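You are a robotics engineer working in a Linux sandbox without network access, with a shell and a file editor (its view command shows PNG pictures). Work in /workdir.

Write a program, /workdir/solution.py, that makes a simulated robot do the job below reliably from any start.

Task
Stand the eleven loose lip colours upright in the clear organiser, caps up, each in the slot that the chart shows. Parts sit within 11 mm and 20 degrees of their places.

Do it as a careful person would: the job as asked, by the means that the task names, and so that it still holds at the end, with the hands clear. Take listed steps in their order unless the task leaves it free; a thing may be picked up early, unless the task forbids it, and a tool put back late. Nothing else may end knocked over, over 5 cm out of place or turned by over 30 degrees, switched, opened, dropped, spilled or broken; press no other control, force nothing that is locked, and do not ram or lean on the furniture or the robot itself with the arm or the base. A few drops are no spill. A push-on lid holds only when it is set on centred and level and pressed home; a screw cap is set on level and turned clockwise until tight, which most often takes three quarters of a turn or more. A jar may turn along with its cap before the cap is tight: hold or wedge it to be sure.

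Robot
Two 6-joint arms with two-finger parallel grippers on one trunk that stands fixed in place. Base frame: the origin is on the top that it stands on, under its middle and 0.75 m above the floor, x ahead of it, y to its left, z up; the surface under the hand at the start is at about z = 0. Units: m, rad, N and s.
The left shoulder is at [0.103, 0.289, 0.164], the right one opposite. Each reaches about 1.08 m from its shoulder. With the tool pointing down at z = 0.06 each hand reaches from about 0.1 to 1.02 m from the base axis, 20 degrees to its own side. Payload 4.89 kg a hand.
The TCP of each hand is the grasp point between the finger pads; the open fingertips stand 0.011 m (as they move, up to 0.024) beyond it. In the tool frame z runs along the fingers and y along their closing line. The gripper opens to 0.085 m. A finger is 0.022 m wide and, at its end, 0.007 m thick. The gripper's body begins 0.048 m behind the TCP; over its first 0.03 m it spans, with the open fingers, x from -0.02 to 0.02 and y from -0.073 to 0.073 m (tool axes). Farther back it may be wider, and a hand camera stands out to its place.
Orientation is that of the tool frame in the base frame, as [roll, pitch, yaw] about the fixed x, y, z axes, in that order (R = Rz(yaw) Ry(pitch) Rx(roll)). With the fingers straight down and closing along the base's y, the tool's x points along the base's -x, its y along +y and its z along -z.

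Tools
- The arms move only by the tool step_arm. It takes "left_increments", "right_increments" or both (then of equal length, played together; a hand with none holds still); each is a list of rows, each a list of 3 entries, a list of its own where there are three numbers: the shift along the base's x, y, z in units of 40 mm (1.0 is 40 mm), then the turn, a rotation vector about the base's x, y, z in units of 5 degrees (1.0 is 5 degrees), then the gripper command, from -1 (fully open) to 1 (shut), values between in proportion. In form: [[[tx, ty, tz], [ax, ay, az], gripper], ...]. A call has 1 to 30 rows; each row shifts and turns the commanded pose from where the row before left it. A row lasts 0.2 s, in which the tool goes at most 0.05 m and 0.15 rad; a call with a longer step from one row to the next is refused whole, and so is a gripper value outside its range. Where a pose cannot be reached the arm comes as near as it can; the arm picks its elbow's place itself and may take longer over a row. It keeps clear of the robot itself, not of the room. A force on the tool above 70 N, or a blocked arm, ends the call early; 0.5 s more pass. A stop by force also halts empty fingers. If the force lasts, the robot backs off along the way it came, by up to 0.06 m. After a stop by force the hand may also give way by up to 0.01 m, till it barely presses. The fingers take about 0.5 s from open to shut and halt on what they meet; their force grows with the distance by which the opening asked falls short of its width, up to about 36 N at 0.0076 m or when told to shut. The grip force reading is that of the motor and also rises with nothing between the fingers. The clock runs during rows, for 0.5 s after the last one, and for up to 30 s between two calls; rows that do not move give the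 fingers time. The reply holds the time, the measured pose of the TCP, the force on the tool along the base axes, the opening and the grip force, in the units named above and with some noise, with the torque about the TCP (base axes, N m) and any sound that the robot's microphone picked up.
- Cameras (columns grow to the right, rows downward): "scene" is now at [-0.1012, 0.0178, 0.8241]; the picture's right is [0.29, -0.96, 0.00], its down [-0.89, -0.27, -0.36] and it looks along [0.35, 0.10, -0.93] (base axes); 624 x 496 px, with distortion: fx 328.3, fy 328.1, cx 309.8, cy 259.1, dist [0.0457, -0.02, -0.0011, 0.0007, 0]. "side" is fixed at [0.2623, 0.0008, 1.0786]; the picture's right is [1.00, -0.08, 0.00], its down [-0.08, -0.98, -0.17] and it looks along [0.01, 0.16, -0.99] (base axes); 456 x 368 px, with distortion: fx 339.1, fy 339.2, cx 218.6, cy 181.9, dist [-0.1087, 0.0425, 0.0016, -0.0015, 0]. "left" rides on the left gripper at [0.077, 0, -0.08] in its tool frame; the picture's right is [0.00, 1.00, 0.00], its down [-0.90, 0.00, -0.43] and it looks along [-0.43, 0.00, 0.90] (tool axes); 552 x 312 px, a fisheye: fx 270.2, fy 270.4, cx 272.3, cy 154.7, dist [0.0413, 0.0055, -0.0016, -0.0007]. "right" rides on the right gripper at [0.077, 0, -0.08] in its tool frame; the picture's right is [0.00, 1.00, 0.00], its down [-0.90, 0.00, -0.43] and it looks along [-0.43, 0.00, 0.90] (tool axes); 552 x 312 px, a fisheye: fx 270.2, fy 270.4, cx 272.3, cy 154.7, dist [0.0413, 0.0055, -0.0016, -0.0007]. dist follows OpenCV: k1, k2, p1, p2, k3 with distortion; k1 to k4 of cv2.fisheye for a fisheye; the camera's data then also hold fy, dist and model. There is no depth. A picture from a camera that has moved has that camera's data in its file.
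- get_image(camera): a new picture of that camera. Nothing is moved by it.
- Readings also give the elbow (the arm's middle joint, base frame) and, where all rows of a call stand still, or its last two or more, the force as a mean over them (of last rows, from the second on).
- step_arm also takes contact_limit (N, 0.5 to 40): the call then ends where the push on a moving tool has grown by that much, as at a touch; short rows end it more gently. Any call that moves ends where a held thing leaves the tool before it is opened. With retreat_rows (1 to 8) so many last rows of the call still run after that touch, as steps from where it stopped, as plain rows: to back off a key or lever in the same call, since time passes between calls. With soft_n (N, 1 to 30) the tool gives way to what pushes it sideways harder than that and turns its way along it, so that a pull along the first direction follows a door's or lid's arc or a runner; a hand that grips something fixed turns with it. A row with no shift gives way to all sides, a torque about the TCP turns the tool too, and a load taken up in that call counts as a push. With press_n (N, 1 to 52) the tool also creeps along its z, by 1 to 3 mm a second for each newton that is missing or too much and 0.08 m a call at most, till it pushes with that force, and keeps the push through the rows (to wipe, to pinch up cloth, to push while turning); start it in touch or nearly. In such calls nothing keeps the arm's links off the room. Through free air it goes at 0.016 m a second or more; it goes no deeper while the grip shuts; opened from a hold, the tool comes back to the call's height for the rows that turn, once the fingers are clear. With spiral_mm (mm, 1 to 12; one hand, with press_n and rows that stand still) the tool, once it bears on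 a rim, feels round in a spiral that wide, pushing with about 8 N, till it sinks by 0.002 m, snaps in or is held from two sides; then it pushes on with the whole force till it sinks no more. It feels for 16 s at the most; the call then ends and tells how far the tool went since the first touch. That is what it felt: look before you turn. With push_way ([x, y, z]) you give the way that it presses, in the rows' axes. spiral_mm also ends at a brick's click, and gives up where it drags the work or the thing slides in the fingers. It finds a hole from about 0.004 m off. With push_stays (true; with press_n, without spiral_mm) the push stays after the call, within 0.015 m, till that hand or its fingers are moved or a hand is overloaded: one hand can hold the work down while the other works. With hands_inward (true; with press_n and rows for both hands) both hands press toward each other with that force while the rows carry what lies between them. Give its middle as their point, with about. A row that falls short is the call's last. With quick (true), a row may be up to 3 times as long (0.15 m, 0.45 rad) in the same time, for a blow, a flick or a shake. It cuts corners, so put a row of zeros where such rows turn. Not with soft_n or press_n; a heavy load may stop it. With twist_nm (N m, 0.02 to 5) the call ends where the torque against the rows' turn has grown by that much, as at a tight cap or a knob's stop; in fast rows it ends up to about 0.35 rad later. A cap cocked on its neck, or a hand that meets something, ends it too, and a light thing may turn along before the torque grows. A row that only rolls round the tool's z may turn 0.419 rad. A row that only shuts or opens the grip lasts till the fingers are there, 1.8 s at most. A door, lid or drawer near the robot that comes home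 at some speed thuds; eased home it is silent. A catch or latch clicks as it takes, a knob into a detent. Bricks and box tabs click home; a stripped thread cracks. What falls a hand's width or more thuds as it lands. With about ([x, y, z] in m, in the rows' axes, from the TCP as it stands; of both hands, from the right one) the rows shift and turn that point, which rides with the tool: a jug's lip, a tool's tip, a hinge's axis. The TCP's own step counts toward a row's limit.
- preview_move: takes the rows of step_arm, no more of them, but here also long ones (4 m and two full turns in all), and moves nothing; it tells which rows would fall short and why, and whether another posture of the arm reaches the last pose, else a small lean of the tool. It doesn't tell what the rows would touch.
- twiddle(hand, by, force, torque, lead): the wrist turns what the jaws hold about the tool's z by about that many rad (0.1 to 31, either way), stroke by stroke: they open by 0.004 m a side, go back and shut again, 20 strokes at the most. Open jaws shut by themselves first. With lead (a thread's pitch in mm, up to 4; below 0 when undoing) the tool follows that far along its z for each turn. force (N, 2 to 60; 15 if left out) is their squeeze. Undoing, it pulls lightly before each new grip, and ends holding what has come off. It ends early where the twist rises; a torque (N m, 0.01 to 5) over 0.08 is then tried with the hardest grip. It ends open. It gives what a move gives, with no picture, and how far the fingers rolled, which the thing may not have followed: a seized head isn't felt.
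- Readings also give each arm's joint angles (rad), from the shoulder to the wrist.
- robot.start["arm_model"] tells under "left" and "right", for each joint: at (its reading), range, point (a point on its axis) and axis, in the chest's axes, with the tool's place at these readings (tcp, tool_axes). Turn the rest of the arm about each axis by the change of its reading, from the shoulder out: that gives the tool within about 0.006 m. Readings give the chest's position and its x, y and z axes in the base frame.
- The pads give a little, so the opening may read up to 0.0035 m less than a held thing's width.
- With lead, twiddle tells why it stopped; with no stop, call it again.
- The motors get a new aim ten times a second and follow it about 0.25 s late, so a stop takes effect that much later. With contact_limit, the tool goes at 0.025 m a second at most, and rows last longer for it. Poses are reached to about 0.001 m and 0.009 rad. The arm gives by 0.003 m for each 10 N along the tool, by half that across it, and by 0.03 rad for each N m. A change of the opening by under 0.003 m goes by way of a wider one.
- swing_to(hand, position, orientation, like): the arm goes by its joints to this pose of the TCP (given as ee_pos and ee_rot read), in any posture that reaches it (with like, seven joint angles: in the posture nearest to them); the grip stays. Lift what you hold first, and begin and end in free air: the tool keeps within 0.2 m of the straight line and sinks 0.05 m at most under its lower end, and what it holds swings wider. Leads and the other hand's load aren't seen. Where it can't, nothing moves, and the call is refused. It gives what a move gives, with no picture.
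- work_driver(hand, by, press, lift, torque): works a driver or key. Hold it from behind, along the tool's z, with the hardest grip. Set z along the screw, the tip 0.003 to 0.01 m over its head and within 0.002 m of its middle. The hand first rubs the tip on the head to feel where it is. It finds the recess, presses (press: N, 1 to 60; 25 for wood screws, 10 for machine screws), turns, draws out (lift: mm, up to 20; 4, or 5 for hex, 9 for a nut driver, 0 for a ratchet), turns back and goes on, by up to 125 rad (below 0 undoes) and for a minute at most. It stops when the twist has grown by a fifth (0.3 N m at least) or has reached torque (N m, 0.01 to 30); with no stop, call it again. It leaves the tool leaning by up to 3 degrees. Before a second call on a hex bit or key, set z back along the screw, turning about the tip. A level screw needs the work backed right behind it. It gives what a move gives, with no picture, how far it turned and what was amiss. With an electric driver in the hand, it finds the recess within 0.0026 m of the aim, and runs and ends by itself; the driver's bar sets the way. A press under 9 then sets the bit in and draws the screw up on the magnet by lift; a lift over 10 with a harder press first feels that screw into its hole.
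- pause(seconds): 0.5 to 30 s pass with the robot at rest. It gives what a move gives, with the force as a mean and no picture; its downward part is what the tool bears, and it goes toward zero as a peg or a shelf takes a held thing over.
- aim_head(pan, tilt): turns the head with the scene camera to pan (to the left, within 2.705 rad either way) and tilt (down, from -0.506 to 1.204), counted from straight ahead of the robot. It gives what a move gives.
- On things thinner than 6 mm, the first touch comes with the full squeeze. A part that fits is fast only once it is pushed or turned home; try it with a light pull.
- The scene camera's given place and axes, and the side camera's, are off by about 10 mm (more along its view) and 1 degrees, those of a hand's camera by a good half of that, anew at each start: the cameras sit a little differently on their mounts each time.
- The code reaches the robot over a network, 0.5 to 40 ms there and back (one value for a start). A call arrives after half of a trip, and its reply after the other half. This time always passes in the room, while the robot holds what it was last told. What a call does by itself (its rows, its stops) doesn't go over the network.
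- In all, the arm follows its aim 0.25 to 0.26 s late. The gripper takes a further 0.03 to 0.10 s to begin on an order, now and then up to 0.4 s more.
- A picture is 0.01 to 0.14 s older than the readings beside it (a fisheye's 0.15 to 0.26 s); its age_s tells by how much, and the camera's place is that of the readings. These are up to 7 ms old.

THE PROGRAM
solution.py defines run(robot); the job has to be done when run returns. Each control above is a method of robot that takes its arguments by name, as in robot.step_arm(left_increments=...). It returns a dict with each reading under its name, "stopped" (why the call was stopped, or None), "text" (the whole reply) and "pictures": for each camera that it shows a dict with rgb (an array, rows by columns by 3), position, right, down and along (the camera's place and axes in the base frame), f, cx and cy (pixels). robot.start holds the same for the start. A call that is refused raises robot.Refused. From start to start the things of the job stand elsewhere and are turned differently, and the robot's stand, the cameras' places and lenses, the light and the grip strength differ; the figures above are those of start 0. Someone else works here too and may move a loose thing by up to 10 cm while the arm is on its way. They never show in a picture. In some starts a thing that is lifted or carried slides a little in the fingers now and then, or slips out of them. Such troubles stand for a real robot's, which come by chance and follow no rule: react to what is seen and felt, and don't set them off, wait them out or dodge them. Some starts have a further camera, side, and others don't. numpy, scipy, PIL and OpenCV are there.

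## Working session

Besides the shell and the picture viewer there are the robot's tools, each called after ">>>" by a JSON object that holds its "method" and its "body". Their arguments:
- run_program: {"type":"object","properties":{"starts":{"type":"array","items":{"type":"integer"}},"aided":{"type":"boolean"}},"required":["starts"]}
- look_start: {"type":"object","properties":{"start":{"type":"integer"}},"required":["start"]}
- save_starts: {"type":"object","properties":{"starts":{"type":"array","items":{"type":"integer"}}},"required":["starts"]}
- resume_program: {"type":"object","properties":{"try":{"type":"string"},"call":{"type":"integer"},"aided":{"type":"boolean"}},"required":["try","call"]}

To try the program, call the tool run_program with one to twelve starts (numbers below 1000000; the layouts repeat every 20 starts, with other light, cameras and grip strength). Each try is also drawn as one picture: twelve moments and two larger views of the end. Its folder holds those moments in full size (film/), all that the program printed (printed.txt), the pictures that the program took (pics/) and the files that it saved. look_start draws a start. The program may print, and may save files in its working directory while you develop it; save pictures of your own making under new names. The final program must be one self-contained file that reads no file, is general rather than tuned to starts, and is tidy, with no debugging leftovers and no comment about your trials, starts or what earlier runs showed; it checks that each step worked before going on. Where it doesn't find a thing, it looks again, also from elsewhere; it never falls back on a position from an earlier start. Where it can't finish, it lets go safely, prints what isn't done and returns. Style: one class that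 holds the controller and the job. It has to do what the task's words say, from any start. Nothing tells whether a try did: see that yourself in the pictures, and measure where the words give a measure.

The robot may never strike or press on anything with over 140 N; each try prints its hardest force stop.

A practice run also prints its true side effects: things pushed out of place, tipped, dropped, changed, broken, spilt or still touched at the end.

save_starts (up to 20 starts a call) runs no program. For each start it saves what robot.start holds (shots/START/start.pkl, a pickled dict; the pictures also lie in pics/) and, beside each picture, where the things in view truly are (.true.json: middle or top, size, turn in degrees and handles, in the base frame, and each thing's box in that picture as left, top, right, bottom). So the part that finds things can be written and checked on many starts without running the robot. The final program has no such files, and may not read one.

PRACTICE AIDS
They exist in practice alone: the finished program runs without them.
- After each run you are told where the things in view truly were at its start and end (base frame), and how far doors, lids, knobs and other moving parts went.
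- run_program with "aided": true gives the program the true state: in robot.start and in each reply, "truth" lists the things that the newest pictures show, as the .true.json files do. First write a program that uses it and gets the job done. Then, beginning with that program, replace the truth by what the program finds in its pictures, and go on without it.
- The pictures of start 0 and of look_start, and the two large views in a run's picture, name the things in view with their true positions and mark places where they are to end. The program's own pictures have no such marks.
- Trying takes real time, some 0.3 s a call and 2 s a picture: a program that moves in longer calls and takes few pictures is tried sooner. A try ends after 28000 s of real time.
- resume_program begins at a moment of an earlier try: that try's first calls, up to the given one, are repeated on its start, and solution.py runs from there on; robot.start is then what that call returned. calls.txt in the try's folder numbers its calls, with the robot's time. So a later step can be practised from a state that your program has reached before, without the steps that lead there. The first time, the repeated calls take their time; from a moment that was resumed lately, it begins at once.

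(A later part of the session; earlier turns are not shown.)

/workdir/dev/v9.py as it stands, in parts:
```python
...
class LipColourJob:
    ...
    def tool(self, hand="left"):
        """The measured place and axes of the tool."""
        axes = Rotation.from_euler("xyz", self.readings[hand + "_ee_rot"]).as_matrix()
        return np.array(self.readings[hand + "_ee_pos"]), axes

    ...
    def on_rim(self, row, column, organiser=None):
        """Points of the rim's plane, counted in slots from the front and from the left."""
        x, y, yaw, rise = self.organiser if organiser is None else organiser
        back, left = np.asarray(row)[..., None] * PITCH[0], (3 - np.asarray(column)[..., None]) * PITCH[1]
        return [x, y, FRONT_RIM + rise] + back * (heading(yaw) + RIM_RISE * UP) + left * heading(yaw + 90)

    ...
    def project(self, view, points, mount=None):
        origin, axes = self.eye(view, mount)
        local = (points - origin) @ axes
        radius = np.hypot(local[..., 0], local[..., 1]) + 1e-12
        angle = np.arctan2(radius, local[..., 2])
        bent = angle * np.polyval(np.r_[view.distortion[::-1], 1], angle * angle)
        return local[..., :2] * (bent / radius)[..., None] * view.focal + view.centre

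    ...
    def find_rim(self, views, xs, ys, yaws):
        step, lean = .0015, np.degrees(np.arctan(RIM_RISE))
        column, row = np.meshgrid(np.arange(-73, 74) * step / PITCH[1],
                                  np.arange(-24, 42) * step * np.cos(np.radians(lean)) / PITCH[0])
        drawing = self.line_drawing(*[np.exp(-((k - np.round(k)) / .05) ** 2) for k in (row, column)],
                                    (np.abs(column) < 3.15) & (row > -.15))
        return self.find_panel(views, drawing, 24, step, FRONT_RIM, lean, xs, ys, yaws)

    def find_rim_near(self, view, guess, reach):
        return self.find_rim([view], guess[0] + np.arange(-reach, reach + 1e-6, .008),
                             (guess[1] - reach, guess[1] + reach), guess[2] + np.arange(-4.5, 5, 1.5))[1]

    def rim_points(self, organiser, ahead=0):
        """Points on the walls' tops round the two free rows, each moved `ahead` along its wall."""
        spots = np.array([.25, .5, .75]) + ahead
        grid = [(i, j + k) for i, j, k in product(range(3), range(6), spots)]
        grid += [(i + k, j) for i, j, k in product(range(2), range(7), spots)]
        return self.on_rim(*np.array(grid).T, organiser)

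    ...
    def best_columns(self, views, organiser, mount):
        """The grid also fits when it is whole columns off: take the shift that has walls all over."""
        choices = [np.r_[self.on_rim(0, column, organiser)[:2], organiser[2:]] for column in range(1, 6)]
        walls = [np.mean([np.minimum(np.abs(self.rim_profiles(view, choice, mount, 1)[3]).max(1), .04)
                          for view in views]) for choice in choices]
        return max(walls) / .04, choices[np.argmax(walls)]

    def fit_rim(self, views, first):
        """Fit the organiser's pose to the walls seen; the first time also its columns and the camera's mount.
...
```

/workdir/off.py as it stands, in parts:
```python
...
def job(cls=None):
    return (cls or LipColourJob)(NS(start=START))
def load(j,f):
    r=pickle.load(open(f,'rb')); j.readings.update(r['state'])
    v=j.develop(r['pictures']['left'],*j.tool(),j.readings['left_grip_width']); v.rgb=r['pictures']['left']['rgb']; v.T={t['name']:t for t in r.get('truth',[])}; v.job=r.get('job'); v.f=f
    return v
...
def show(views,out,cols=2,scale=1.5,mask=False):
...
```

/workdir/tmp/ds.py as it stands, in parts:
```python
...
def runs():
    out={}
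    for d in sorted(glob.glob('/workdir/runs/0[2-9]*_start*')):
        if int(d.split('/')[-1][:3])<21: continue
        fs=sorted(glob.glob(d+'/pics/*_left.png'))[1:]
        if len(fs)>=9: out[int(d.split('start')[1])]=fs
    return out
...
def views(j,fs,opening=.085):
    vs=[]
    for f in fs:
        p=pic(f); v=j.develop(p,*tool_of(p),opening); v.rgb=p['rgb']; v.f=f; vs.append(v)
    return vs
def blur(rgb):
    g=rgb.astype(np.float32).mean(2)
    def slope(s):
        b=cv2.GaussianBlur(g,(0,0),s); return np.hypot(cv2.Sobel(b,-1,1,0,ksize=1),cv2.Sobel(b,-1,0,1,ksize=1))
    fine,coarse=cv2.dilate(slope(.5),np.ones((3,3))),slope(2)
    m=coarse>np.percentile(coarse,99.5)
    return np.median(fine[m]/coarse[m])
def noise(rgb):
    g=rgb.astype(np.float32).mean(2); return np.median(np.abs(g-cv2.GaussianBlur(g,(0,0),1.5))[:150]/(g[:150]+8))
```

>>> {"method": "run_program", "body": {"starts": [124,125,126,127,128,129,130,131,132,133,134,135]}}

```text
start 124: the program ran to its end; ended at 738 s after 489 calls; force stops 0; side effects: none; picture: runs/032_start124/film.png
truly, at the start (base frame, m): slim nude lip gloss middle [0.266, -0.113, 0.007], turned -88.0 degrees; coral lip gloss middle [0.228, -0.204, 0.007], turned -85.0 degrees; spare mauve lip gloss middle [0.234, 0.082, 0.008], turned -108.0 degrees; rose lip gloss middle [0.232, 0.151, 0.007], turned -121.0 degrees; grey lip gloss middle [0.277, 0.031, 0.008], turned -95.0 degrees; lilac lip gloss middle [0.269, -0.256, 0.008], turned -100.0 degrees; black lipstick middle [0.266, -0.014, 0.014], turned -157.0 degrees; blush pink lip gloss middle [0.251, -0.16, 0.009], turned -86.0 degrees; yellow lip gloss middle [0.24, 0.239, 0.011], turned -87.0 degrees; spare cherry lip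 gloss middle [0.248, -0.064, 0.008], turned -90.0 degrees; red and white lipstick middle [0.35, 0.132, 0.015], turned 19.0 degrees; dark teal lip gloss wand middle [0.427, -0.097, 0.103], turned -90.0 degrees; pink rosette lip gloss wand middle [0.427, -0.124, 0.102], turned -90.0 degrees; plum lip gloss wand middle [0.427, -0.072, 0.103], turned -90.0 degrees; beige square lip gloss wand middle [0.427, -0.05, 0.103], turned -90.0 degrees; brick-red lip gloss wand middle [0.428, -0.18, 0.095], turned -90.0 degrees
truly, at the end (base frame, m): slim nude lip gloss middle [0.373, -0.049, 0.05], turned 77.0 degrees; coral lip gloss middle [0.373, -0.076, 0.042], turned 56.0 degrees; spare mauve lip gloss middle [0.376, -0.103, 0.045], turned 58.0 degrees; rose lip gloss middle [0.375, -0.128, 0.043], turned 89.0 degrees; grey lip gloss middle [0.376, -0.153, 0.03], turned 125.0 degrees; lilac lip gloss middle [0.376, -0.179, 0.044], turned 131.0 degrees; black lipstick middle [0.349, -0.05, 0.017], turned -162.0 degrees; blush pink lip gloss middle [0.35, -0.077, 0.033], turned 136.0 degrees; yellow lip gloss middle [0.351, -0.104, 0.032], turned 136.0 degrees; spare cherry lip gloss middle [0.349, -0.155, 0.04], turned 77.0 degrees; red and white lipstick middle [0.352, -0.182, 0.018], turned 0.0 degrees; slim nude lip gloss wand middle [0.373, -0.049, 0.079], turned 77.0 degrees; beige square lip gloss wand middle [0.426, -0.051, 0.103], turned -89.0 degrees; plum lip gloss wand middle [0.427, -0.073, 0.103], turned -89.0 degrees; square dusty pink lip gloss wand middle [0.4, -0.052, 0.079], turned -89.0 degrees; coral lip gloss wand middle [0.373, -0.076, 0.067], turned 56.0 degrees
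truly, parts that move: grey-blue click pen button slides from 0 (shut) to 5 (open) mm: -0 at the start, -0 to -0 on the way, -0 at the end; white and lime pen button slides from 0 (shut) to 5 (open) mm: -0 at the start, -0 to -0 on the way, -0 at the end
All eleven stand in their slots.

start 125: the program ran to its end; ended at 242 s after 176 calls; force stops 0; side effects: none; picture: runs/032_start125/film.png
truly, at the start (base frame, m): slim nude lip gloss middle [0.274, -0.166, 0.007], turned -107.0 degrees; coral lip gloss middle [0.266, -0.256, 0.007], turned -75.0 degrees; spare mauve lip gloss middle [0.251, 0.034, 0.008], turned -85.0 degrees; rose lip gloss middle [0.246, 0.109, 0.007], turned -112.0 degrees; grey lip gloss middle [0.233, -0.032, 0.008], turned -106.0 degrees; lilac lip gloss middle [0.258, -0.313, 0.008], turned -91.0 degrees; black lipstick middle [0.302, -0.057, 0.014], turned 52.0 degrees; blush pink lip gloss middle [0.28, -0.215, 0.009], turned -89.0 degrees; yellow lip gloss middle [0.216, 0.186, 0.011], turned -83.0 degrees; spare cherry lip gloss middle [0.26, -0.114, 0.008], turned -92.0 degrees; red and white lipstick middle [0.349, 0.171, 0.015], turned -46.0 degrees; brick-red lip gloss wand middle [0.428, -0.23, 0.095], turned -90.0 degrees; pink rosette lip gloss wand middle [0.427, -0.174, 0.102], turned -90.0 degrees; dark teal lip gloss wand middle [0.427, -0.147, 0.103], turned -90.0 degrees; dove-topped lip gloss wand middle [0.428, -0.204, 0.093], turned -90.0 degrees; plum lip gloss wand middle [0.427, -0.122, 0.103], turned -90.0 degrees
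truly, at the end (base frame, m): slim nude lip gloss middle [0.274, -0.166, 0.007], turned -107.0 degrees; coral lip gloss middle [0.266, -0.256, 0.007], turned -75.0 degrees; spare mauve lip gloss middle [0.251, 0.034, 0.008], turned -85.0 degrees; rose lip gloss middle [0.246, 0.109, 0.007], turned -112.0 degrees; grey lip gloss middle [0.233, -0.032, 0.008], turned -106.0 degrees; lilac lip gloss middle [0.258, -0.313, 0.008], turned -91.0 degrees; black lipstick middle [0.302, -0.057, 0.014], turned 52.0 degrees; blush pink lip gloss middle [0.28, -0.215, 0.009], turned -89.0 degrees; yellow lip gloss middle [0.216, 0.186, 0.011], turned -83.0 degrees; spare cherry lip gloss middle [0.26, -0.114, 0.008], turned -92.0 degrees; red and white lipstick middle [0.349, 0.171, 0.015], turned -46.0 degrees; beige square lip gloss wand middle [0.413, -0.114, 0.102], turned -85.0 degrees; plum lip gloss wand middle [0.428, -0.122, 0.103], turned -89.0 degrees; square dusty pink lip gloss wand middle [0.401, -0.101, 0.079], turned -89.0 degrees; dark teal lip gloss wand middle [0.428, -0.147, 0.103], turned -89.0 degrees; square mauve-pink lip gloss wand middle [0.4, -0.129, 0.078], turned -89.0 degrees
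truly, parts that move: white and lime pen button slides from 0 (shut) to 5 (open) mm: -0 at the start, -0 to -0 on the way, -0 at the end
Trouble: the organiser's slots could not be measured
Trouble: the organiser's slots could not be measured
Trouble: the organiser's slots could not be measured
Not standing in their slots: red and white lipstick, black lipstick, yellow gloss, pale pink gloss, lilac gloss, grey gloss, rose gloss, mauve gloss, coral gloss, nude gloss, cherry gloss.

start 126: the program ran to its end; ended at 804 s after 556 calls; force stops 0; side effects: none; picture: runs/032_start126/film.png
truly, at the start (base frame, m): slim nude lip gloss middle [0.256, -0.11, 0.007], turned -91.0 degrees; coral lip gloss middle [0.227, -0.2, 0.007], turned -88.0 degrees; spare mauve lip gloss middle [0.255, 0.089, 0.008], turned -94.0 degrees; rose lip gloss middle [0.245, 0.158, 0.007], turned -93.0 degrees; grey lip gloss middle [0.29, 0.026, 0.008], turned -89.0 degrees; lilac lip gloss middle [0.267, -0.248, 0.008], turned -91.0 degrees; black lipstick middle [0.232, -0.021, 0.014], turned -176.0 degrees; blush pink lip gloss middle [0.283, -0.153, 0.009], turned -86.0 degrees; yellow lip gloss middle [0.236, 0.221, 0.011], turned -83.0 degrees; spare cherry lip gloss middle [0.225, -0.071, 0.008], turned -83.0 degrees; red and white lipstick middle [0.418, 0.249, 0.015], turned -104.0 degrees; grey-blue click pen button middle [0.598, 0.327, 0.168], slid to -0.0 (shut 0.0, open 0.005); white and lime pen button middle [0.614, 0.313, 0.166], slid to -0.0 (shut 0.0, open 0.005); gold pen cap middle [0.618, 0.296, 0.148], turned -59.0 degrees; mint pen cap middle [0.566, 0.321, 0.13], turned -59.0 degrees; short black pen cap middle [0.581, 0.325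, 0.123], turned -58.0 degrees
truly, at the end (base frame, m): slim nude lip gloss middle [0.373, -0.05, 0.05], turned 74.0 degrees; coral lip gloss middle [0.373, -0.075, 0.042], turned 57.0 degrees; spare mauve lip gloss middle [0.374, -0.102, 0.045], turned 57.0 degrees; rose lip gloss middle [0.373, -0.129, 0.043], turned -89.0 degrees; grey lip gloss middle [0.376, -0.155, 0.03], turned 126.0 degrees; lilac lip gloss middle [0.376, -0.181, 0.044], turned 130.0 degrees; black lipstick middle [0.349, -0.05, 0.017], turned -167.0 degrees; blush pink lip gloss middle [0.348, -0.077, 0.033], turned 135.0 degrees; yellow lip gloss middle [0.349, -0.103, 0.032], turned 60.0 degrees; spare cherry lip gloss middle [0.349, -0.155, 0.04], turned 72.0 degrees; red and white lipstick middle [0.35, -0.183, 0.018], turned -154.0 degrees; slim nude lip gloss wand middle [0.373, -0.05, 0.079], turned 74.0 degrees; beige square lip gloss wand middle [0.426, -0.051, 0.103], turned -89.0 degrees; plum lip gloss wand middle [0.427, -0.073, 0.103], turned -89.0 degrees; square dusty pink lip gloss wand middle [0.4, -0.052, 0.079], turned -89.0 degrees; dark teal lip gloss wand middle [0.427, -0.098, 0.103], turned -89.0 degrees
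truly, parts that move: grey-blue click pen button slides from 0 (shut) to 5 (open) mm: -0 at the start, -0 to -0 on the way, -0 at the end; white and lime pen button slides from 0 (shut) to 5 (open) mm: -0 at the start, -0 to -0 on the way, -0 at the end
Trouble: the rose gloss left the fingers
Trouble: the yellow gloss left the fingers
Trouble: the cherry gloss left the fingers
All eleven stand in their slots.

start 127: the program ran to its end; ended at 724 s after 482 calls; force stops 0; side effects: none; picture: runs/032_start127/film.png
truly, at the start (base frame, m): slim nude lip gloss middle [0.251, -0.102, 0.007], turned -94.0 degrees; coral lip gloss middle [0.237, -0.206, 0.007], turned -94.0 degrees; spare mauve lip gloss middle [0.238, 0.093, 0.008], turned -97.0 degrees; rose lip gloss middle [0.239, 0.167, 0.007], turned -117.0 degrees; grey lip gloss middle [0.233, 0.026, 0.008], turned -80.0 degrees; lilac lip gloss middle [0.27, -0.248, 0.008], turned -89.0 degrees; black lipstick middle [0.288, -0.008, 0.014], turned 6.0 degrees; blush pink lip gloss middle [0.284, -0.162, 0.009], turned -98.0 degrees; yellow lip gloss middle [0.234, 0.233, 0.011], turned -88.0 degrees; spare cherry lip gloss middle [0.258, -0.064, 0.008], turned -87.0 degrees; red and white lipstick middle [0.414, 0.187, 0.015], turned -95.0 degrees; grey-blue click pen button middle [0.598, 0.327, 0.168], slid to -0.0 (shut 0.0, open 0.005); mint pen cap middle [0.566, 0.321, 0.13], turned -59.0 degrees; green-capped pen cap middle [0.552, 0.292, 0.123], turned -59.0 degrees; white and lime pen button middle [0.614, 0.313, 0.166], slid to -0.0 (shut 0.0, open 0.005); grey-capped pen cap middle [0.556, 0.276, 0.119], turned -59.0 degrees
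truly, at the end (base frame, m): slim nude lip gloss middle [0.374, -0.049, 0.05], turned 75.0 degrees; coral lip gloss middle [0.375, -0.076, 0.042], turned 55.0 degrees; spare mauve lip gloss middle [0.374, -0.101, 0.045], turned 55.0 degrees; rose lip gloss middle [0.375, -0.127, 0.043], turned 88.0 degrees; grey lip gloss middle [0.376, -0.154, 0.03], turned 124.0 degrees; lilac lip gloss middle [0.377, -0.179, 0.044], turned 130.0 degrees; black lipstick middle [0.35, -0.05, 0.017], turned 1.0 degrees; blush pink lip gloss middle [0.347, -0.075, 0.033], turned 136.0 degrees; yellow lip gloss middle [0.349, -0.102, 0.032], turned 134.0 degrees; spare cherry lip gloss middle [0.35, -0.154, 0.04], turned 71.0 degrees; red and white lipstick middle [0.351, -0.18, 0.018], turned -130.0 degrees; slim nude lip gloss wand middle [0.374, -0.049, 0.079], turned 75.0 degrees; beige square lip gloss wand middle [0.427, -0.05, 0.103], turned -90.0 degrees; plum lip gloss wand middle [0.427, -0.072, 0.103], turned -90.0 degrees; square dusty pink lip gloss wand middle [0.401, -0.051, 0.079], turned -90.0 degrees; dark teal lip gloss wand middle [0.427, -0.097, 0.103], turned -90.0 degrees
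truly, parts that move: grey-blue click pen button slides from 0 (shut) to 5 (open) mm: -0 at the start, -0 to -0 on the way, -0 at the end; white and lime pen button slides from 0 (shut) to 5 (open) mm: -0 at the start, -0 to -0 on the way, -0 at the end
All eleven stand in their slots.

start 128: the program ran to its end; ended at 727 s after 492 calls; force stops 0; side effects: none; picture: runs/032_start128/film.png
truly, at the start (base frame, m): slim nude lip gloss middle [0.272, -0.161, 0.007], turned -91.0 degrees; coral lip gloss middle [0.241, -0.263, 0.007], turned -92.0 degrees; spare mauve lip gloss middle [0.233, 0.036, 0.008], turned -94.0 degrees; rose lip gloss middle [0.243, 0.123, 0.007], turned -97.0 degrees; grey lip gloss middle [0.286, -0.01, 0.008], turned -84.0 degrees; lilac lip gloss middle [0.234, -0.325, 0.008], turned -117.0 degrees; black lipstick middle [0.239, -0.058, 0.014], turned 164.0 degrees; blush pink lip gloss middle [0.261, -0.215, 0.009], turned -102.0 degrees; yellow lip gloss middle [0.22, 0.166, 0.011], turned -92.0 degrees; spare cherry lip gloss middle [0.263, -0.119, 0.008], turned -102.0 degrees; red and white lipstick middle [0.343, 0.064, 0.015], turned 40.0 degrees; pink rosette lip gloss wand middle [0.427, -0.174, 0.102], turned -90.0 degrees; brick-red lip gloss wand middle [0.428, -0.23, 0.095], turned -90.0 degrees; dark teal lip gloss wand middle [0.427, -0.147, 0.103], turned -90.0 degrees; dove-topped lip gloss wand middle [0.428, -0.204, 0.093], turned -90.0 degrees; plum lip gloss wand middle [0.427, -0.122, 0.103], turned -90.0 degrees
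truly, at the end (base frame, m): slim nude lip gloss middle [0.375, -0.099, 0.05], turned 73.0 degrees; coral lip gloss middle [0.375, -0.127, 0.042], turned 57.0 degrees; spare mauve lip gloss middle [0.374, -0.153, 0.045], turned 56.0 degrees; rose lip gloss middle [0.376, -0.179, 0.043], turned 92.0 degrees; grey lip gloss middle [0.375, -0.204, 0.03], turned 124.0 degrees; lilac lip gloss middle [0.376, -0.229, 0.044], turned 129.0 degrees; black lipstick middle [0.348, -0.1, 0.017], turned 174.0 degrees; blush pink lip gloss middle [0.349, -0.126, 0.033], turned 135.0 degrees; yellow lip gloss middle [0.349, -0.153, 0.032], turned 137.0 degrees; spare cherry lip gloss middle [0.349, -0.205, 0.04], turned 74.0 degrees; red and white lipstick middle [0.35, -0.23, 0.018], turned 34.0 degrees; slim nude lip gloss wand middle [0.375, -0.099, 0.079], turned 73.0 degrees; beige square lip gloss wand middle [0.427, -0.1, 0.103], turned -90.0 degrees; plum lip gloss wand middle [0.427, -0.122, 0.103], turned -90.0 degrees; square dusty pink lip gloss wand middle [0.401, -0.101, 0.079], turned -90.0 degrees; dark teal lip gloss wand middle [0.427, -0.147, 0.103], turned -90.0 degrees
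truly, parts that move: white and lime pen button slides from 0 (shut) to 5 (open) mm: -0 at the start, -0 to -0 on the way, -0 at the end; grey-blue click pen button slides from 0 (shut) to 5 (open) mm: -0 at the start, -0 to -0 on the way, -0 at the end
All eleven stand in their slots.

start 129: the program ran to its end; ended at 710 s after 477 calls; force stops 0; side effects: none; picture: runs/032_start129/film.png
truly, at the start (base frame, m): slim nude lip gloss middle [0.237, -0.17, 0.007], turned -92.0 degrees; coral lip gloss middle [0.228, -0.266, 0.007], turned -79.0 degrees; spare mauve lip gloss middle [0.226, 0.036, 0.008], turned -93.0 degrees; rose lip gloss middle [0.232, 0.111, 0.007], turned -90.0 degrees; grey lip gloss middle [0.249, -0.024, 0.008], turned -98.0 degrees; lilac lip gloss middle [0.248, -0.326, 0.008], turned -88.0 degrees; black lipstick middle [0.27, -0.068, 0.014], turned 134.0 degrees; blush pink lip gloss middle [0.287, -0.217, 0.009], turned -79.0 degrees; yellow lip gloss middle [0.22, 0.164, 0.011], turned -91.0 degrees; spare cherry lip gloss middle [0.259, -0.13, 0.008], turned -101.0 degrees; red and white lipstick middle [0.326, 0.151, 0.015], turned 48.0 degrees; grey-blue click pen button middle [0.598, 0.276, 0.168], slid to -0.0 (shut 0.0, open 0.005); white and lime pen button middle [0.614, 0.263, 0.166], slid to -0.0 (shut 0.0, open 0.005); lilac highlighter pen cap middle [0.57, 0.215, 0.123], turned -58.0 degrees; gold pen cap middle [0.618, 0.246, 0.148], turned -59.0 degrees; black gel pen cap middle [0.615, 0.23, 0.138], turned -59.0 degrees
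truly, at the end (base frame, m): slim nude lip gloss middle [0.375, -0.099, 0.05], turned 74.0 degrees; coral lip gloss middle [0.374, -0.126, 0.042], turned 56.0 degrees; spare mauve lip gloss middle [0.375, -0.153, 0.045], turned 56.0 degrees; rose lip gloss middle [0.375, -0.177, 0.043], turned 99.0 degrees; grey lip gloss middle [0.376, -0.205, 0.03], turned 125.0 degrees; lilac lip gloss middle [0.377, -0.229, 0.044], turned 130.0 degrees; black lipstick middle [0.349, -0.099, 0.017], turned 144.0 degrees; blush pink lip gloss middle [0.348, -0.126, 0.033], turned 136.0 degrees; yellow lip gloss middle [0.348, -0.151, 0.032], turned 134.0 degrees; spare cherry lip gloss middle [0.35, -0.204, 0.04], turned 68.0 degrees; red and white lipstick middle [0.351, -0.228, 0.018], turned 13.0 degrees; slim nude lip gloss wand middle [0.375, -0.099, 0.079], turned 74.0 degrees; beige square lip gloss wand middle [0.427, -0.1, 0.103], turned -90.0 degrees; plum lip gloss wand middle [0.427, -0.122, 0.103], turned -90.0 degrees; square dusty pink lip gloss wand middle [0.401, -0.1, 0.079], turned -90.0 degrees; dark teal lip gloss wand middle [0.427, -0.147, 0.103], turned -90.0 degrees
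truly, parts that move: grey-blue click pen button slides from 0 (shut) to 5 (open) mm: -0 at the start, -0 to -0 on the way, -0 at the end; white and lime pen button slides from 0 (shut) to 5 (open) mm: -0 at the start, -0 to -0 on the way, -0 at the end
All eleven stand in their slots.

start 130: the program ran to its end; ended at 1094 s after 703 calls; force stops 0; side effects: none; picture: runs/032_start130/film.png
truly, at the start (base frame, m): slim nude lip gloss middle [0.252, -0.116, 0.007], turned -93.0 degrees; coral lip gloss middle [0.241, -0.199, 0.007], turned -92.0 degrees; spare mauve lip gloss middle [0.23, 0.071, 0.008], turned -98.0 degrees; rose lip gloss middle [0.229, 0.171, 0.007], turned -96.0 degrees; grey lip gloss middle [0.23, 0.014, 0.008], turned -97.0 degrees; lilac lip gloss middle [0.253, -0.26, 0.008], turned -88.0 degrees; black lipstick middle [0.296, 0.004, 0.014], turned -28.0 degrees; blush pink lip gloss middle [0.239, -0.154, 0.009], turned -84.0 degrees; yellow lip gloss middle [0.224, 0.228, 0.011], turned -74.0 degrees; spare cherry lip gloss middle [0.283, -0.072, 0.008], turned -91.0 degrees; red and white lipstick middle [0.408, 0.26, 0.015], turned -170.0 degrees; grey-blue click pen button middle [0.598, 0.327, 0.168], slid to -0.0 (shut 0.0, open 0.005); plum lip gloss wand middle [0.427, -0.072, 0.103], turned -90.0 degrees; lip colour chart middle [0.558, 0.041, 0.17], turned -88.0 degrees; dark teal lip gloss wand middle [0.427, -0.097, 0.103], turned -90.0 degrees; beige square lip gloss wand middle [0.427, -0.05, 0.103], turned -90.0 degrees
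truly, at the end (base frame, m): slim nude lip gloss middle [0.373, -0.05, 0.05], turned 73.0 degrees; coral lip gloss middle [0.373, -0.075, 0.042], turned 61.0 degrees; spare mauve lip gloss middle [0.374, -0.102, 0.045], turned 134.0 degrees; rose lip gloss middle [0.374, -0.13, 0.043], turned 19.0 degrees; grey lip gloss middle [0.375, -0.154, 0.03], turned 123.0 degrees; lilac lip gloss middle [0.377, -0.18, 0.044], turned 130.0 degrees; black lipstick middle [0.348, -0.051, 0.017], turned -33.0 degrees; blush pink lip gloss middle [0.348, -0.076, 0.033], turned 135.0 degrees; yellow lip gloss middle [0.348, -0.102, 0.032], turned 133.0 degrees; spare cherry lip gloss middle [0.35, -0.154, 0.04], turned 69.0 degrees; red and white lipstick middle [0.35, -0.181, 0.018], turned 140.0 degrees; slim nude lip gloss wand middle [0.373, -0.05, 0.079], turned 73.0 degrees; beige square lip gloss wand middle [0.426, -0.051, 0.103], turned -90.0 degrees; plum lip gloss wand middle [0.427, -0.072, 0.103], turned -90.0 degrees; square dusty pink lip gloss wand middle [0.401, -0.051, 0.079], turned -90.0 degrees; dark teal lip gloss wand middle [0.427, -0.097, 0.103], turned -90.0 degrees
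truly, parts that move: grey-blue click pen button slides from 0 (shut) to 5 (open) mm: -0 at the start, -0 to -0 on the way, -0 at the end; white and lime pen button slides from 0 (shut) to 5 (open) mm: -0 at the start, -0 to -0 on the way, -0 at the end
Trouble: the rose gloss left the fingers
Trouble: the rose gloss was not found
Trouble: the rose gloss was not found
Trouble: the mauve gloss left the fingers
All eleven stand in their slots.

start 131: the program ran to its end; ended at 773 s after 509 calls; force stops 0; side effects: none; picture: runs/032_start131/film.png
truly, at the start (base frame, m): slim nude lip gloss middle [0.186, -0.079, 0.007], turned -88.0 degrees; coral lip gloss middle [0.218, -0.169, 0.007], turned -98.0 degrees; spare mauve lip gloss middle [0.182, 0.13, 0.008], turned -98.0 degrees; rose lip gloss middle [0.195, 0.217, 0.007], turned -96.0 degrees; grey lip gloss middle [0.256, 0.065, 0.008], turned -90.0 degrees; lilac lip gloss middle [0.223, -0.214, 0.008], turned -90.0 degrees; black lipstick middle [0.166, 0.028, 0.014], turned 3.0 degrees; blush pink lip gloss middle [0.225, -0.12, 0.009], turned -88.0 degrees; yellow lip gloss middle [0.177, 0.267, 0.011], turned -82.0 degrees; spare cherry lip gloss middle [0.189, -0.024, 0.008], turned -97.0 degrees; red and white lipstick middle [0.253, 0.268, 0.015], turned 156.0 degrees; lip colour chart middle [0.495, 0.083, 0.17], turned -85.0 degrees; beige square lip gloss wand middle [0.377, 0.0, 0.103], turned -90.0 degrees; plum lip gloss wand middle [0.377, -0.022, 0.103], turned -90.0 degrees; dark teal lip gloss wand middle [0.377, -0.047, 0.103], turned -90.0 degrees; pink rosette lip gloss wand middle [0.377, -0.074, 0.102], turned -90.0 degrees
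truly, at the end (base frame, m): slim nude lip gloss middle [0.324, 0.001, 0.05], turned 75.0 degrees; coral lip gloss middle [0.323, -0.025, 0.042], turned 56.0 degrees; spare mauve lip gloss middle [0.326, -0.052, 0.045], turned 54.0 degrees; rose lip gloss middle [0.325, -0.078, 0.043], turned 101.0 degrees; grey lip gloss middle [0.325, -0.104, 0.03], turned 124.0 degrees; lilac lip gloss middle [0.327, -0.13, 0.044], turned 130.0 degrees; black lipstick middle [0.3, 0.0, 0.017], turned 14.0 degrees; blush pink lip gloss middle [0.299, -0.026, 0.033], turned 135.0 degrees; yellow lip gloss middle [0.301, -0.053, 0.032], turned 136.0 degrees; spare cherry lip gloss middle [0.3, -0.105, 0.04], turned 71.0 degrees; red and white lipstick middle [0.299, -0.131, 0.018], turned 66.0 degrees; slim nude lip gloss wand middle [0.324, 0.001, 0.079], turned 75.0 degrees; beige square lip gloss wand middle [0.377, 0.0, 0.103], turned -90.0 degrees; plum lip gloss wand middle [0.377, -0.022, 0.103], turned -90.0 degrees; square dusty pink lip gloss wand middle [0.351, -0.001, 0.079], turned -90.0 degrees; dark teal lip gloss wand middle [0.377, -0.047, 0.103], turned -90.0 degrees
truly, parts that move: lamp head turns from -15 (shut) to 50 (open) degrees: -0.1 at the start, -0.1 to -0.1 on the way, -0.1 at the end; lamp neck turns from -25 (shut) to 40 (open) degrees: -0 at the start, -0 to -0 on the way, -0 at the end; grey-blue click pen button slides from 0 (shut) to 5 (open) mm: -0 at the start, -0 to -0 on the way, -0 at the end
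All eleven stand in their slots.

start 132: the program ran to its end; ended at 744 s after 499 calls; force stops 0; side effects: none; picture: runs/032_start132/film.png
truly, at the start (base frame, m): slim nude lip gloss middle [0.269, -0.112, 0.007], turned -90.0 degrees; coral lip gloss middle [0.24, -0.209, 0.007], turned -94.0 degrees; spare mauve lip gloss middle [0.254, 0.072, 0.008], turned -92.0 degrees; rose lip gloss middle [0.242, 0.154, 0.007], turned -99.0 degrees; grey lip gloss middle [0.285, 0.024, 0.008], turned -100.0 degrees; lilac lip gloss middle [0.238, -0.252, 0.008], turned -78.0 degrees; black lipstick middle [0.281, -0.024, 0.014], turned -29.0 degrees; blush pink lip gloss middle [0.245, -0.148, 0.009], turned -90.0 degrees; yellow lip gloss middle [0.222, 0.224, 0.011], turned -76.0 degrees; spare cherry lip gloss middle [0.255, -0.071, 0.008], turned -85.0 degrees; red and white lipstick middle [0.315, 0.201, 0.015], turned 179.0 degrees; plum lip gloss wand middle [0.427, -0.072, 0.103], turned -90.0 degrees; dark teal lip gloss wand middle [0.427, -0.097, 0.103], turned -90.0 degrees; beige square lip gloss wand middle [0.427, -0.05, 0.103], turned -90.0 degrees; pink rosette lip gloss wand middle [0.427, -0.124, 0.102], turned -90.0 degrees; grey-blue click pen button middle [0.598, 0.327, 0.168], slid to -0.0 (shut 0.0, open 0.005)
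truly, at the end (base frame, m): slim nude lip gloss middle [0.371, -0.052, 0.05], turned 76.0 degrees; coral lip gloss middle [0.371, -0.079, 0.042], turned 57.0 degrees; spare mauve lip gloss middle [0.373, -0.103, 0.045], turned 54.0 degrees; rose lip gloss middle [0.374, -0.129, 0.043], turned 92.0 degrees; grey lip gloss middle [0.374, -0.155, 0.03], turned 124.0 degrees; lilac lip gloss middle [0.376, -0.182, 0.044], turned 130.0 degrees; black lipstick middle [0.346, -0.052, 0.017], turned -33.0 degrees; blush pink lip gloss middle [0.347, -0.078, 0.033], turned 135.0 degrees; yellow lip gloss middle [0.347, -0.104, 0.032], turned 136.0 degrees; spare cherry lip gloss middle [0.348, -0.156, 0.04], turned 76.0 degrees; red and white lipstick middle [0.349, -0.182, 0.018], turned 129.0 degrees; slim nude lip gloss wand middle [0.371, -0.052, 0.079], turned 76.0 degrees; beige square lip gloss wand middle [0.425, -0.051, 0.103], turned -90.0 degrees; plum lip gloss wand middle [0.426, -0.073, 0.103], turned -90.0 degrees; square dusty pink lip gloss wand middle [0.4, -0.052, 0.079], turned -90.0 degrees; dark teal lip gloss wand middle [0.426, -0.098, 0.103], turned -90.0 degrees
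truly, parts that move: grey-blue click pen button slides from 0 (shut) to 5 (open) mm: -0 at the start, -0 to -0 on the way, -0 at the end; white and lime pen button slides from 0 (shut) to 5 (open) mm: -0 at the start, -0 to -0 on the way, -0 at the end
All eleven stand in their slots.

start 133: the program ran to its end; ended at 732 s after 500 calls; force stops 0; side effects: none; picture: runs/032_start133/film.png
truly, at the start (base frame, m): slim nude lip gloss middle [0.245, -0.166, 0.007], turned -90.0 degrees; coral lip gloss middle [0.248, -0.249, 0.007], turned -93.0 degrees; spare mauve lip gloss middle [0.231, 0.041, 0.008], turned -80.0 degrees; rose lip gloss middle [0.252, 0.103, 0.007], turned -100.0 degrees; grey lip gloss middle [0.245, -0.024, 0.008], turned -104.0 degrees; lilac lip gloss middle [0.231, -0.31, 0.008], turned -93.0 degrees; black lipstick middle [0.311, -0.05, 0.014], turned -167.0 degrees; blush pink lip gloss middle [0.23, -0.207, 0.009], turned -98.0 degrees; yellow lip gloss middle [0.237, 0.161, 0.011], turned -91.0 degrees; spare cherry lip gloss middle [0.239, -0.114, 0.008], turned -111.0 degrees; red and white lipstick middle [0.399, 0.129, 0.015], turned -137.0 degrees; pink rosette lip gloss wand middle [0.427, -0.174, 0.102], turned -90.0 degrees; dark teal lip gloss wand middle [0.427, -0.147, 0.103], turned -90.0 degrees; brick-red lip gloss wand middle [0.428, -0.23, 0.095], turned -90.0 degrees; plum lip gloss wand middle [0.427, -0.122, 0.103], turned -90.0 degrees; mint pen cap middle [0.566, 0.271, 0.13], turned -59.0 degrees
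truly, at the end (base frame, m): slim nude lip gloss middle [0.375, -0.1, 0.05], turned 74.0 degrees; coral lip gloss middle [0.374, -0.126, 0.042], turned 56.0 degrees; spare mauve lip gloss middle [0.375, -0.152, 0.045], turned 55.0 degrees; rose lip gloss middle [0.375, -0.178, 0.043], turned 90.0 degrees; grey lip gloss middle [0.375, -0.205, 0.03], turned 126.0 degrees; lilac lip gloss middle [0.375, -0.23, 0.044], turned 130.0 degrees; black lipstick middle [0.348, -0.1, 0.017], turned -172.0 degrees; blush pink lip gloss middle [0.346, -0.125, 0.033], turned 142.0 degrees; yellow lip gloss middle [0.348, -0.152, 0.032], turned 133.0 degrees; spare cherry lip gloss middle [0.349, -0.205, 0.04], turned 76.0 degrees; red and white lipstick middle [0.351, -0.231, 0.018], turned -157.0 degrees; slim nude lip gloss wand middle [0.375, -0.1, 0.079], turned 74.0 degrees; beige square lip gloss wand middle [0.426, -0.1, 0.103], turned -90.0 degrees; plum lip gloss wand middle [0.427, -0.122, 0.103], turned -90.0 degrees; square dusty pink lip gloss wand middle [0.401, -0.101, 0.079], turned -90.0 degrees; dark teal lip gloss wand middle [0.427, -0.147, 0.103], turned -90.0 degrees
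Trouble: the pale pink gloss is not where it was
All eleven stand in their slots.

start 134: the program ran to its end; ended at 746 s after 496 calls; force stops 0; side effects: none; picture: runs/032_start134/film.png
truly, at the start (base frame, m): slim nude lip gloss middle [0.19, -0.171, 0.007], turned -93.0 degrees; coral lip gloss middle [0.22, -0.251, 0.007], turned -89.0 degrees; spare mauve lip gloss middle [0.182, 0.037, 0.008], turned -84.0 degrees; rose lip gloss middle [0.181, 0.11, 0.007], turned -88.0 degrees; grey lip gloss middle [0.219, -0.008, 0.008], turned -82.0 degrees; lilac lip gloss middle [0.173, -0.322, 0.008], turned -107.0 degrees; black lipstick middle [0.258, -0.053, 0.014], turned 77.0 degrees; blush pink lip gloss middle [0.178, -0.209, 0.009], turned -95.0 degrees; yellow lip gloss middle [0.171, 0.182, 0.011], turned -84.0 degrees; spare cherry lip gloss middle [0.218, -0.116, 0.008], turned -88.0 degrees; red and white lipstick middle [0.27, 0.097, 0.015], turned -16.0 degrees; lilac highlighter pen cap middle [0.52, 0.215, 0.123], turned -58.0 degrees; grey-capped pen cap middle [0.507, 0.226, 0.119], turned -59.0 degrees; green-capped pen cap middle [0.502, 0.242, 0.123], turned -59.0 degrees; grey-blue click pen button middle [0.548, 0.276, 0.168], slid to -0.0 (shut 0.0, open 0.005); black gel pen cap middle [0.565, 0.23, 0.138], turned -59.0 degrees
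truly, at the end (base frame, m): slim nude lip gloss middle [0.324, -0.1, 0.05], turned 78.0 degrees; coral lip gloss middle [0.323, -0.127, 0.042], turned 54.0 degrees; spare mauve lip gloss middle [0.324, -0.152, 0.045], turned 55.0 degrees; rose lip gloss middle [0.324, -0.178, 0.043], turned 93.0 degrees; grey lip gloss middle [0.325, -0.204, 0.03], turned 126.0 degrees; lilac lip gloss middle [0.327, -0.231, 0.044], turned 130.0 degrees; black lipstick middle [0.3, -0.099, 0.017], turned 82.0 degrees; blush pink lip gloss middle [0.298, -0.128, 0.033], turned 135.0 degrees; yellow lip gloss middle [0.298, -0.152, 0.032], turned 137.0 degrees; spare cherry lip gloss middle [0.299, -0.206, 0.04], turned 76.0 degrees; red and white lipstick middle [0.298, -0.229, 0.018], turned -36.0 degrees; slim nude lip gloss wand middle [0.324, -0.1, 0.079], turned 78.0 degrees; beige square lip gloss wand middle [0.376, -0.101, 0.103], turned -91.0 degrees; plum lip gloss wand middle [0.376, -0.122, 0.103], turned -91.0 degrees; square dusty pink lip gloss wand middle [0.35, -0.101, 0.079], turned -91.0 degrees; dark teal lip gloss wand middle [0.376, -0.147, 0.103], turned -91.0 degrees
truly, parts that move: grey-blue click pen button slides from 0 (shut) to 5 (open) mm: -0 at the start, -0 to -0 on the way, -0 at the end
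All eleven stand in their slots.

start 135: the program ran to its end; ended at 720 s after 489 calls; force stops 0; side effects: none; picture: runs/032_start135/film.png
truly, at the start (base frame, m): slim nude lip gloss middle [0.243, -0.124, 0.007], turned -98.0 degrees; coral lip gloss middle [0.269, -0.211, 0.007], turned -97.0 degrees; spare mauve lip gloss middle [0.244, 0.081, 0.008], turned -89.0 degrees; rose lip gloss middle [0.229, 0.173, 0.007], turned -91.0 degrees; grey lip gloss middle [0.235, 0.037, 0.008], turned -83.0 degrees; lilac lip gloss middle [0.228, -0.258, 0.008], turned -81.0 degrees; black lipstick middle [0.31, -0.001, 0.014], turned 56.0 degrees; blush pink lip gloss middle [0.249, -0.166, 0.009], turned -82.0 degrees; yellow lip gloss middle [0.232, 0.225, 0.011], turned -92.0 degrees; spare cherry lip gloss middle [0.231, -0.073, 0.008], turned -84.0 degrees; red and white lipstick middle [0.318, 0.095, 0.015], turned 154.0 degrees; brick-red lip gloss wand middle [0.428, -0.18, 0.095], turned -90.0 degrees; pink rosette lip gloss wand middle [0.427, -0.124, 0.102], turned -90.0 degrees; white and lime pen button middle [0.614, 0.313, 0.166], slid to -0.0 (shut 0.0, open 0.005); dark teal lip gloss wand middle [0.427, -0.097, 0.103], turned -90.0 degrees; mint pen cap middle [0.566, 0.321, 0.13], turned -59.0 degrees
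truly, at the end (base frame, m): slim nude lip gloss middle [0.375, -0.049, 0.05], turned 74.0 degrees; coral lip gloss middle [0.375, -0.076, 0.042], turned 55.0 degrees; spare mauve lip gloss middle [0.375, -0.102, 0.045], turned 56.0 degrees; rose lip gloss middle [0.375, -0.127, 0.043], turned 110.0 degrees; grey lip gloss middle [0.376, -0.154, 0.03], turned 125.0 degrees; lilac lip gloss middle [0.376, -0.18, 0.044], turned 130.0 degrees; black lipstick middle [0.348, -0.051, 0.017], turned 51.0 degrees; blush pink lip gloss middle [0.348, -0.076, 0.033], turned 135.0 degrees; yellow lip gloss middle [0.348, -0.102, 0.032], turned 134.0 degrees; spare cherry lip gloss middle [0.349, -0.155, 0.04], turned 71.0 degrees; red and white lipstick middle [0.349, -0.18, 0.018], turned 134.0 degrees; slim nude lip gloss wand middle [0.375, -0.049, 0.079], turned 74.0 degrees; beige square lip gloss wand middle [0.427, -0.05, 0.103], turned -90.0 degrees; plum lip gloss wand middle [0.427, -0.072, 0.103], turned -90.0 degrees; square dusty pink lip gloss wand middle [0.401, -0.051, 0.079], turned -90.0 degrees; dark teal lip gloss wand middle [0.427, -0.097, 0.103], turned -90.0 degrees
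truly, parts that move: white and lime pen button slides from 0 (shut) to 5 (open) mm: -0 at the start, -0 to -0 on the way, -0 at the end
All eleven stand in their slots.
```

View /workdir/runs/032_start125/film.png

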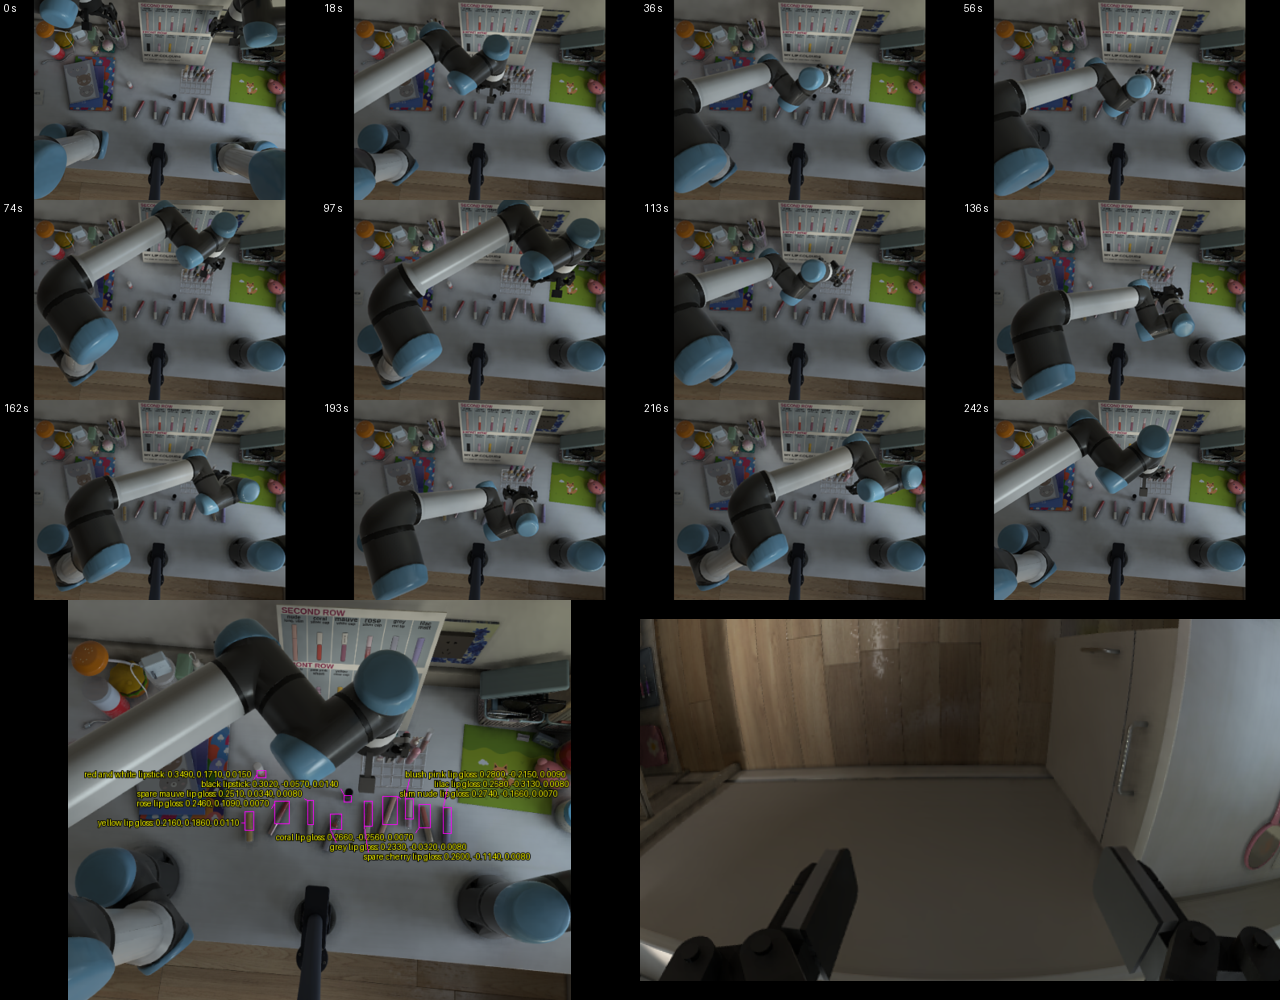

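```bash
cd /workdir && ls runs/032_start125/pics | grep -c left.png; ls runs/032_start125/pics | head -20; grep -n -i 'stop\|short' runs/032_start125/calls.txt | head; head -30 runs/032_start125/calls.txt | cut -c1-140; sed -n '/^def show/,/^def /p' off.py
```

```text
46
000_left.json
000_left.png
000_right.json
000_right.png
000_scene.json
000_scene.png
000_side.json
000_side.png
008_left.json
008_left.png
012_left.json
012_left.png
015_left.json
015_left.png
020_left.json
020_left.png
025_left.json
025_left.png
029_left.json
029_left.png
1 6.6 s step_arm
2 11.1 s step_arm
3 12.6 s step_arm
4 14.3 s step_arm
5 15.3 s pause
6 15.3 s get_image
7 17.1 s step_arm
8 18.1 s pause
9 18.1 s get_image
10 19.9 s step_arm
11 20.9 s pause
12 20.9 s get_image
13 28.8 s preview_move
14 30.9 s step_arm
15 31.9 s pause
16 31.9 s get_image
17 32.7 s preview_move
18 35.6 s step_arm
19 36.6 s pause
20 36.6 s get_image
21 36.7 s preview_move
22 39.2 s step_arm
23 40.2 s pause
24 40.2 s get_image
25 40.4 s preview_move
26 42.9 s step_arm
27 43.9 s pause
28 43.9 s get_image
29 48.0 s preview_move
30 50.7 s step_arm
def show(views,out,cols=2,scale=1.5,mask=False):
    ims=[]
    for v in views:
        im=v.rgb.astype(np.float32); im=im*(150/np.median(im))
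        if mask: im=im*(.5+.5*v.valid[...,None])
        im=cv2.resize(np.clip(im,0,255).astype(np.uint8),None,fx=scale,fy=scale,interpolation=cv2.INTER_CUBIC)
        for pts,col in getattr(v,'marks',[]):
            for p in pts: cv2.circle(im,tuple(int(x) for x in (p+.5)*scale),1,col,-1)
        if getattr(v,'crop',None) is not None: x0,y0,x1,y1=[int(c*scale) for c in v.crop]; im=im[y0:y1,x0:x1].copy()
        cv2.putText(im,getattr(v,'label',v.f.split('/')[-1]),(4,14),0,.45,(255,255,0),1); ims.append(im)
    while len(ims)%cols: ims.append(ims[0]*0)
    cv2.imwrite(out,np.vstack([np.hstack(ims[i:i+cols]) for i in range(0,len(ims),cols)])[...,::-1])
```

```bash
cd /workdir && cat > tmp/j3.py <<'EOF'
from ds import *
np.set_printoptions(linewidth=200,precision=4,suppress=True)
R=runs(); fs=R[125]
j=job(); vs=views(j,fs)
for v in vs[:16]:
    y,p,_=Rotation.from_matrix(v.tool[1]*[-1,1,-1]).as_euler('ZYX',degrees=True); print(v.f[-12:],v.tool[0],round(y),round(-p),round(np.median(v.rgb)),round(blur(v.rgb),2),round(noise(v.rgb),4))
show_=[]
for a in range(3):
    b=15*a
    sc,j.organiser=j.find_rim(vs[b:b+3], np.arange(.2, .46, .012), (-.35, .15), np.arange(-12, 13, 3)); print('coarse',sc,j.organiser)
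    for k in range(3):
        close=vs[b+3+4*k:b+7+4*k]
        j.organiser=j.find_rim_near(close[0],j.organiser,.04)*[1,1,1,0]
        ag,o,m=j.fit_rim(close,True); print('  near',j.organiser,'agree %.2f'%ag,o,m[:3]*1e3,np.degrees(m[3:]),'cols %.2f'%j.best_columns(close,o,m)[0])
        if a==0 and k==0:
            for v in close:
                v.marks=[(j.project(v,j.rim_points(o),m),(255,0,0))]; v.crop=[130,20,430,230]; show_.append(v)
show(show_,'tmp/j3.png',2,2.4)
EOF
python tmp/j3.py
```

```text
008_left.png [0.2816 0.172  0.2134] 0 -12 94 2.76 0.0072
012_left.png [ 0.2868 -0.0283  0.2132] 0 -12 94 2.75 0.007
015_left.png [ 0.2837 -0.2348  0.2148] 0 -12 103 2.81 0.0056
020_left.png [ 0.4124 -0.1641  0.1713] 0 -5 111 2.75 0.0064
025_left.png [ 0.3811 -0.133   0.1333] -50 28 106 2.75 0.009
029_left.png [ 0.3481 -0.1623  0.1225] 0 42 120 2.69 0.0077
034_left.png [ 0.3822 -0.1866  0.1302] 50 28 100 2.62 0.0083
039_left.png [ 0.4199 -0.1601  0.183 ] 12 -5 113 2.7 0.0076
044_left.png [ 0.3775 -0.1373  0.1316] -38 28 108 2.69 0.0086
048_left.png [ 0.3482 -0.171   0.1212] 12 42 117 2.65 0.0077
053_left.png [ 0.3787 -0.2076  0.1534] 62 28 100 2.6 0.0075
058_left.png [ 0.4175 -0.1612  0.1813] -12 -5 115 2.77 0.0059
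063_left.png [ 0.3786 -0.1144  0.1549] -62 28 105 2.79 0.0091
068_left.png [ 0.3494 -0.1501  0.119 ] -12 42 117 2.73 0.0086
072_left.png [ 0.3771 -0.1856  0.1316] 38 28 106 2.64 0.0086
076_left.png [0.3142 0.1701 0.2753] 0 -12 99 2.66 0.0075
coarse 0.19939741 [ 0.3675 -0.163   0.     -0.0113]
  near [ 0.3736 -0.1615  0.     -0.    ] agree 0.44 [ 0.3836 -0.166   2.8169  0.    ] [-8.7571  2.0652  3.4524] [-1.4738  1.7386 -1.73  ] cols 0.80
  near [ 0.3731 -0.1585  0.     -0.    ] agree 0.23 [ 0.3598 -0.1468  2.8851  0.    ] [-13.3016  48.4209  -0.9261] [11.4765  6.6205 -1.207 ] cols 0.80
  near [ 0.3739 -0.163   0.     -0.    ] agree 0.38 [ 0.3805 -0.153  -6.6474  0.    ] [34.1646 25.4533  5.1431] [ 3.9845 -7.2752  4.6977] cols 0.82
coarse 0.2035842 [ 0.3885 -0.1608 -3.     -0.0057]
  near [ 0.4005 -0.1608  0.     -0.    ] agree 0.39 [ 0.3821 -0.1688  0.6756  0.    ] [-6.7966  5.3261  4.4425] [-0.9472 -0.0638 -0.7428] cols 0.80
  near [ 0.3745 -0.16    1.5    -0.    ] agree 0.35 [  0.364   -0.1307 -14.9077   0.    ] [-4.0778 41.7789 -2.0614] [10.7964  0.7448 15.1076] cols 0.83
  near [ 0.3755 -0.1651  1.5    -0.    ] agree 0.34 [ 0.3796 -0.1579 -1.4377  0.    ] [30.7252 10.9554  0.5266] [ 1.2913 -6.1325  0.7766] cols 0.82
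coarse 0.177226 [ 0.3917 -0.1615  0.     -0.0057]
  near [ 0.3752 -0.1621  1.5    -0.    ] agree 0.47 [ 0.3849 -0.1661  0.9905  0.    ] [-1.6679  2.7727  3.2337] [-1.2806 -0.4822 -0.2624] cols 0.81
  near [ 0.3746 -0.1598  1.5    -0.    ] agree 0.41 [ 0.3649 -0.1513  9.0225  0.    ] [-3.456   2.6333 -8.2729] [-2.5928  4.6452 -4.527 ] cols 0.79
  near [ 0.3756 -0.1649  1.5    -0.    ] agree 0.39 [ 0.3817 -0.1611 -5.1938  0.    ] [28.523  10.7404  0.1409] [ 0.5137 -7.1173  4.332 ] cols 0.83
```

```bash
cd /workdir && cat > tmp/j4.py <<'EOF'
from ds import *
C=pickle.load(open('tmp/cal3.pk','rb'))
R=runs(); out=[]
for n in (125,105):
    j=job(); fs=R[n]; vs=views(j,fs[:7]); j.organiser=np.array([.3363,-.1653,.5,0])
    for v in (vs[2],vs[3]):
        c=j.project(v,j.on_rim(1.5,3)).astype(int); c=np.clip(c,[110,75],[552-110,312-75])
        v.crop=[c[0]-110,c[1]-75,c[0]+110,c[1]+75]; v.label='%d'%n; v.marks=[(j.project(v,j.on_rim(np.array([0,0,4,4]),np.array([0,6,0,6]))),(255,0,0))]; out.append(v)
show(out,'tmp/j4.png',2,3)
EOF
python tmp/j4.py
```

```text
(no output)
```

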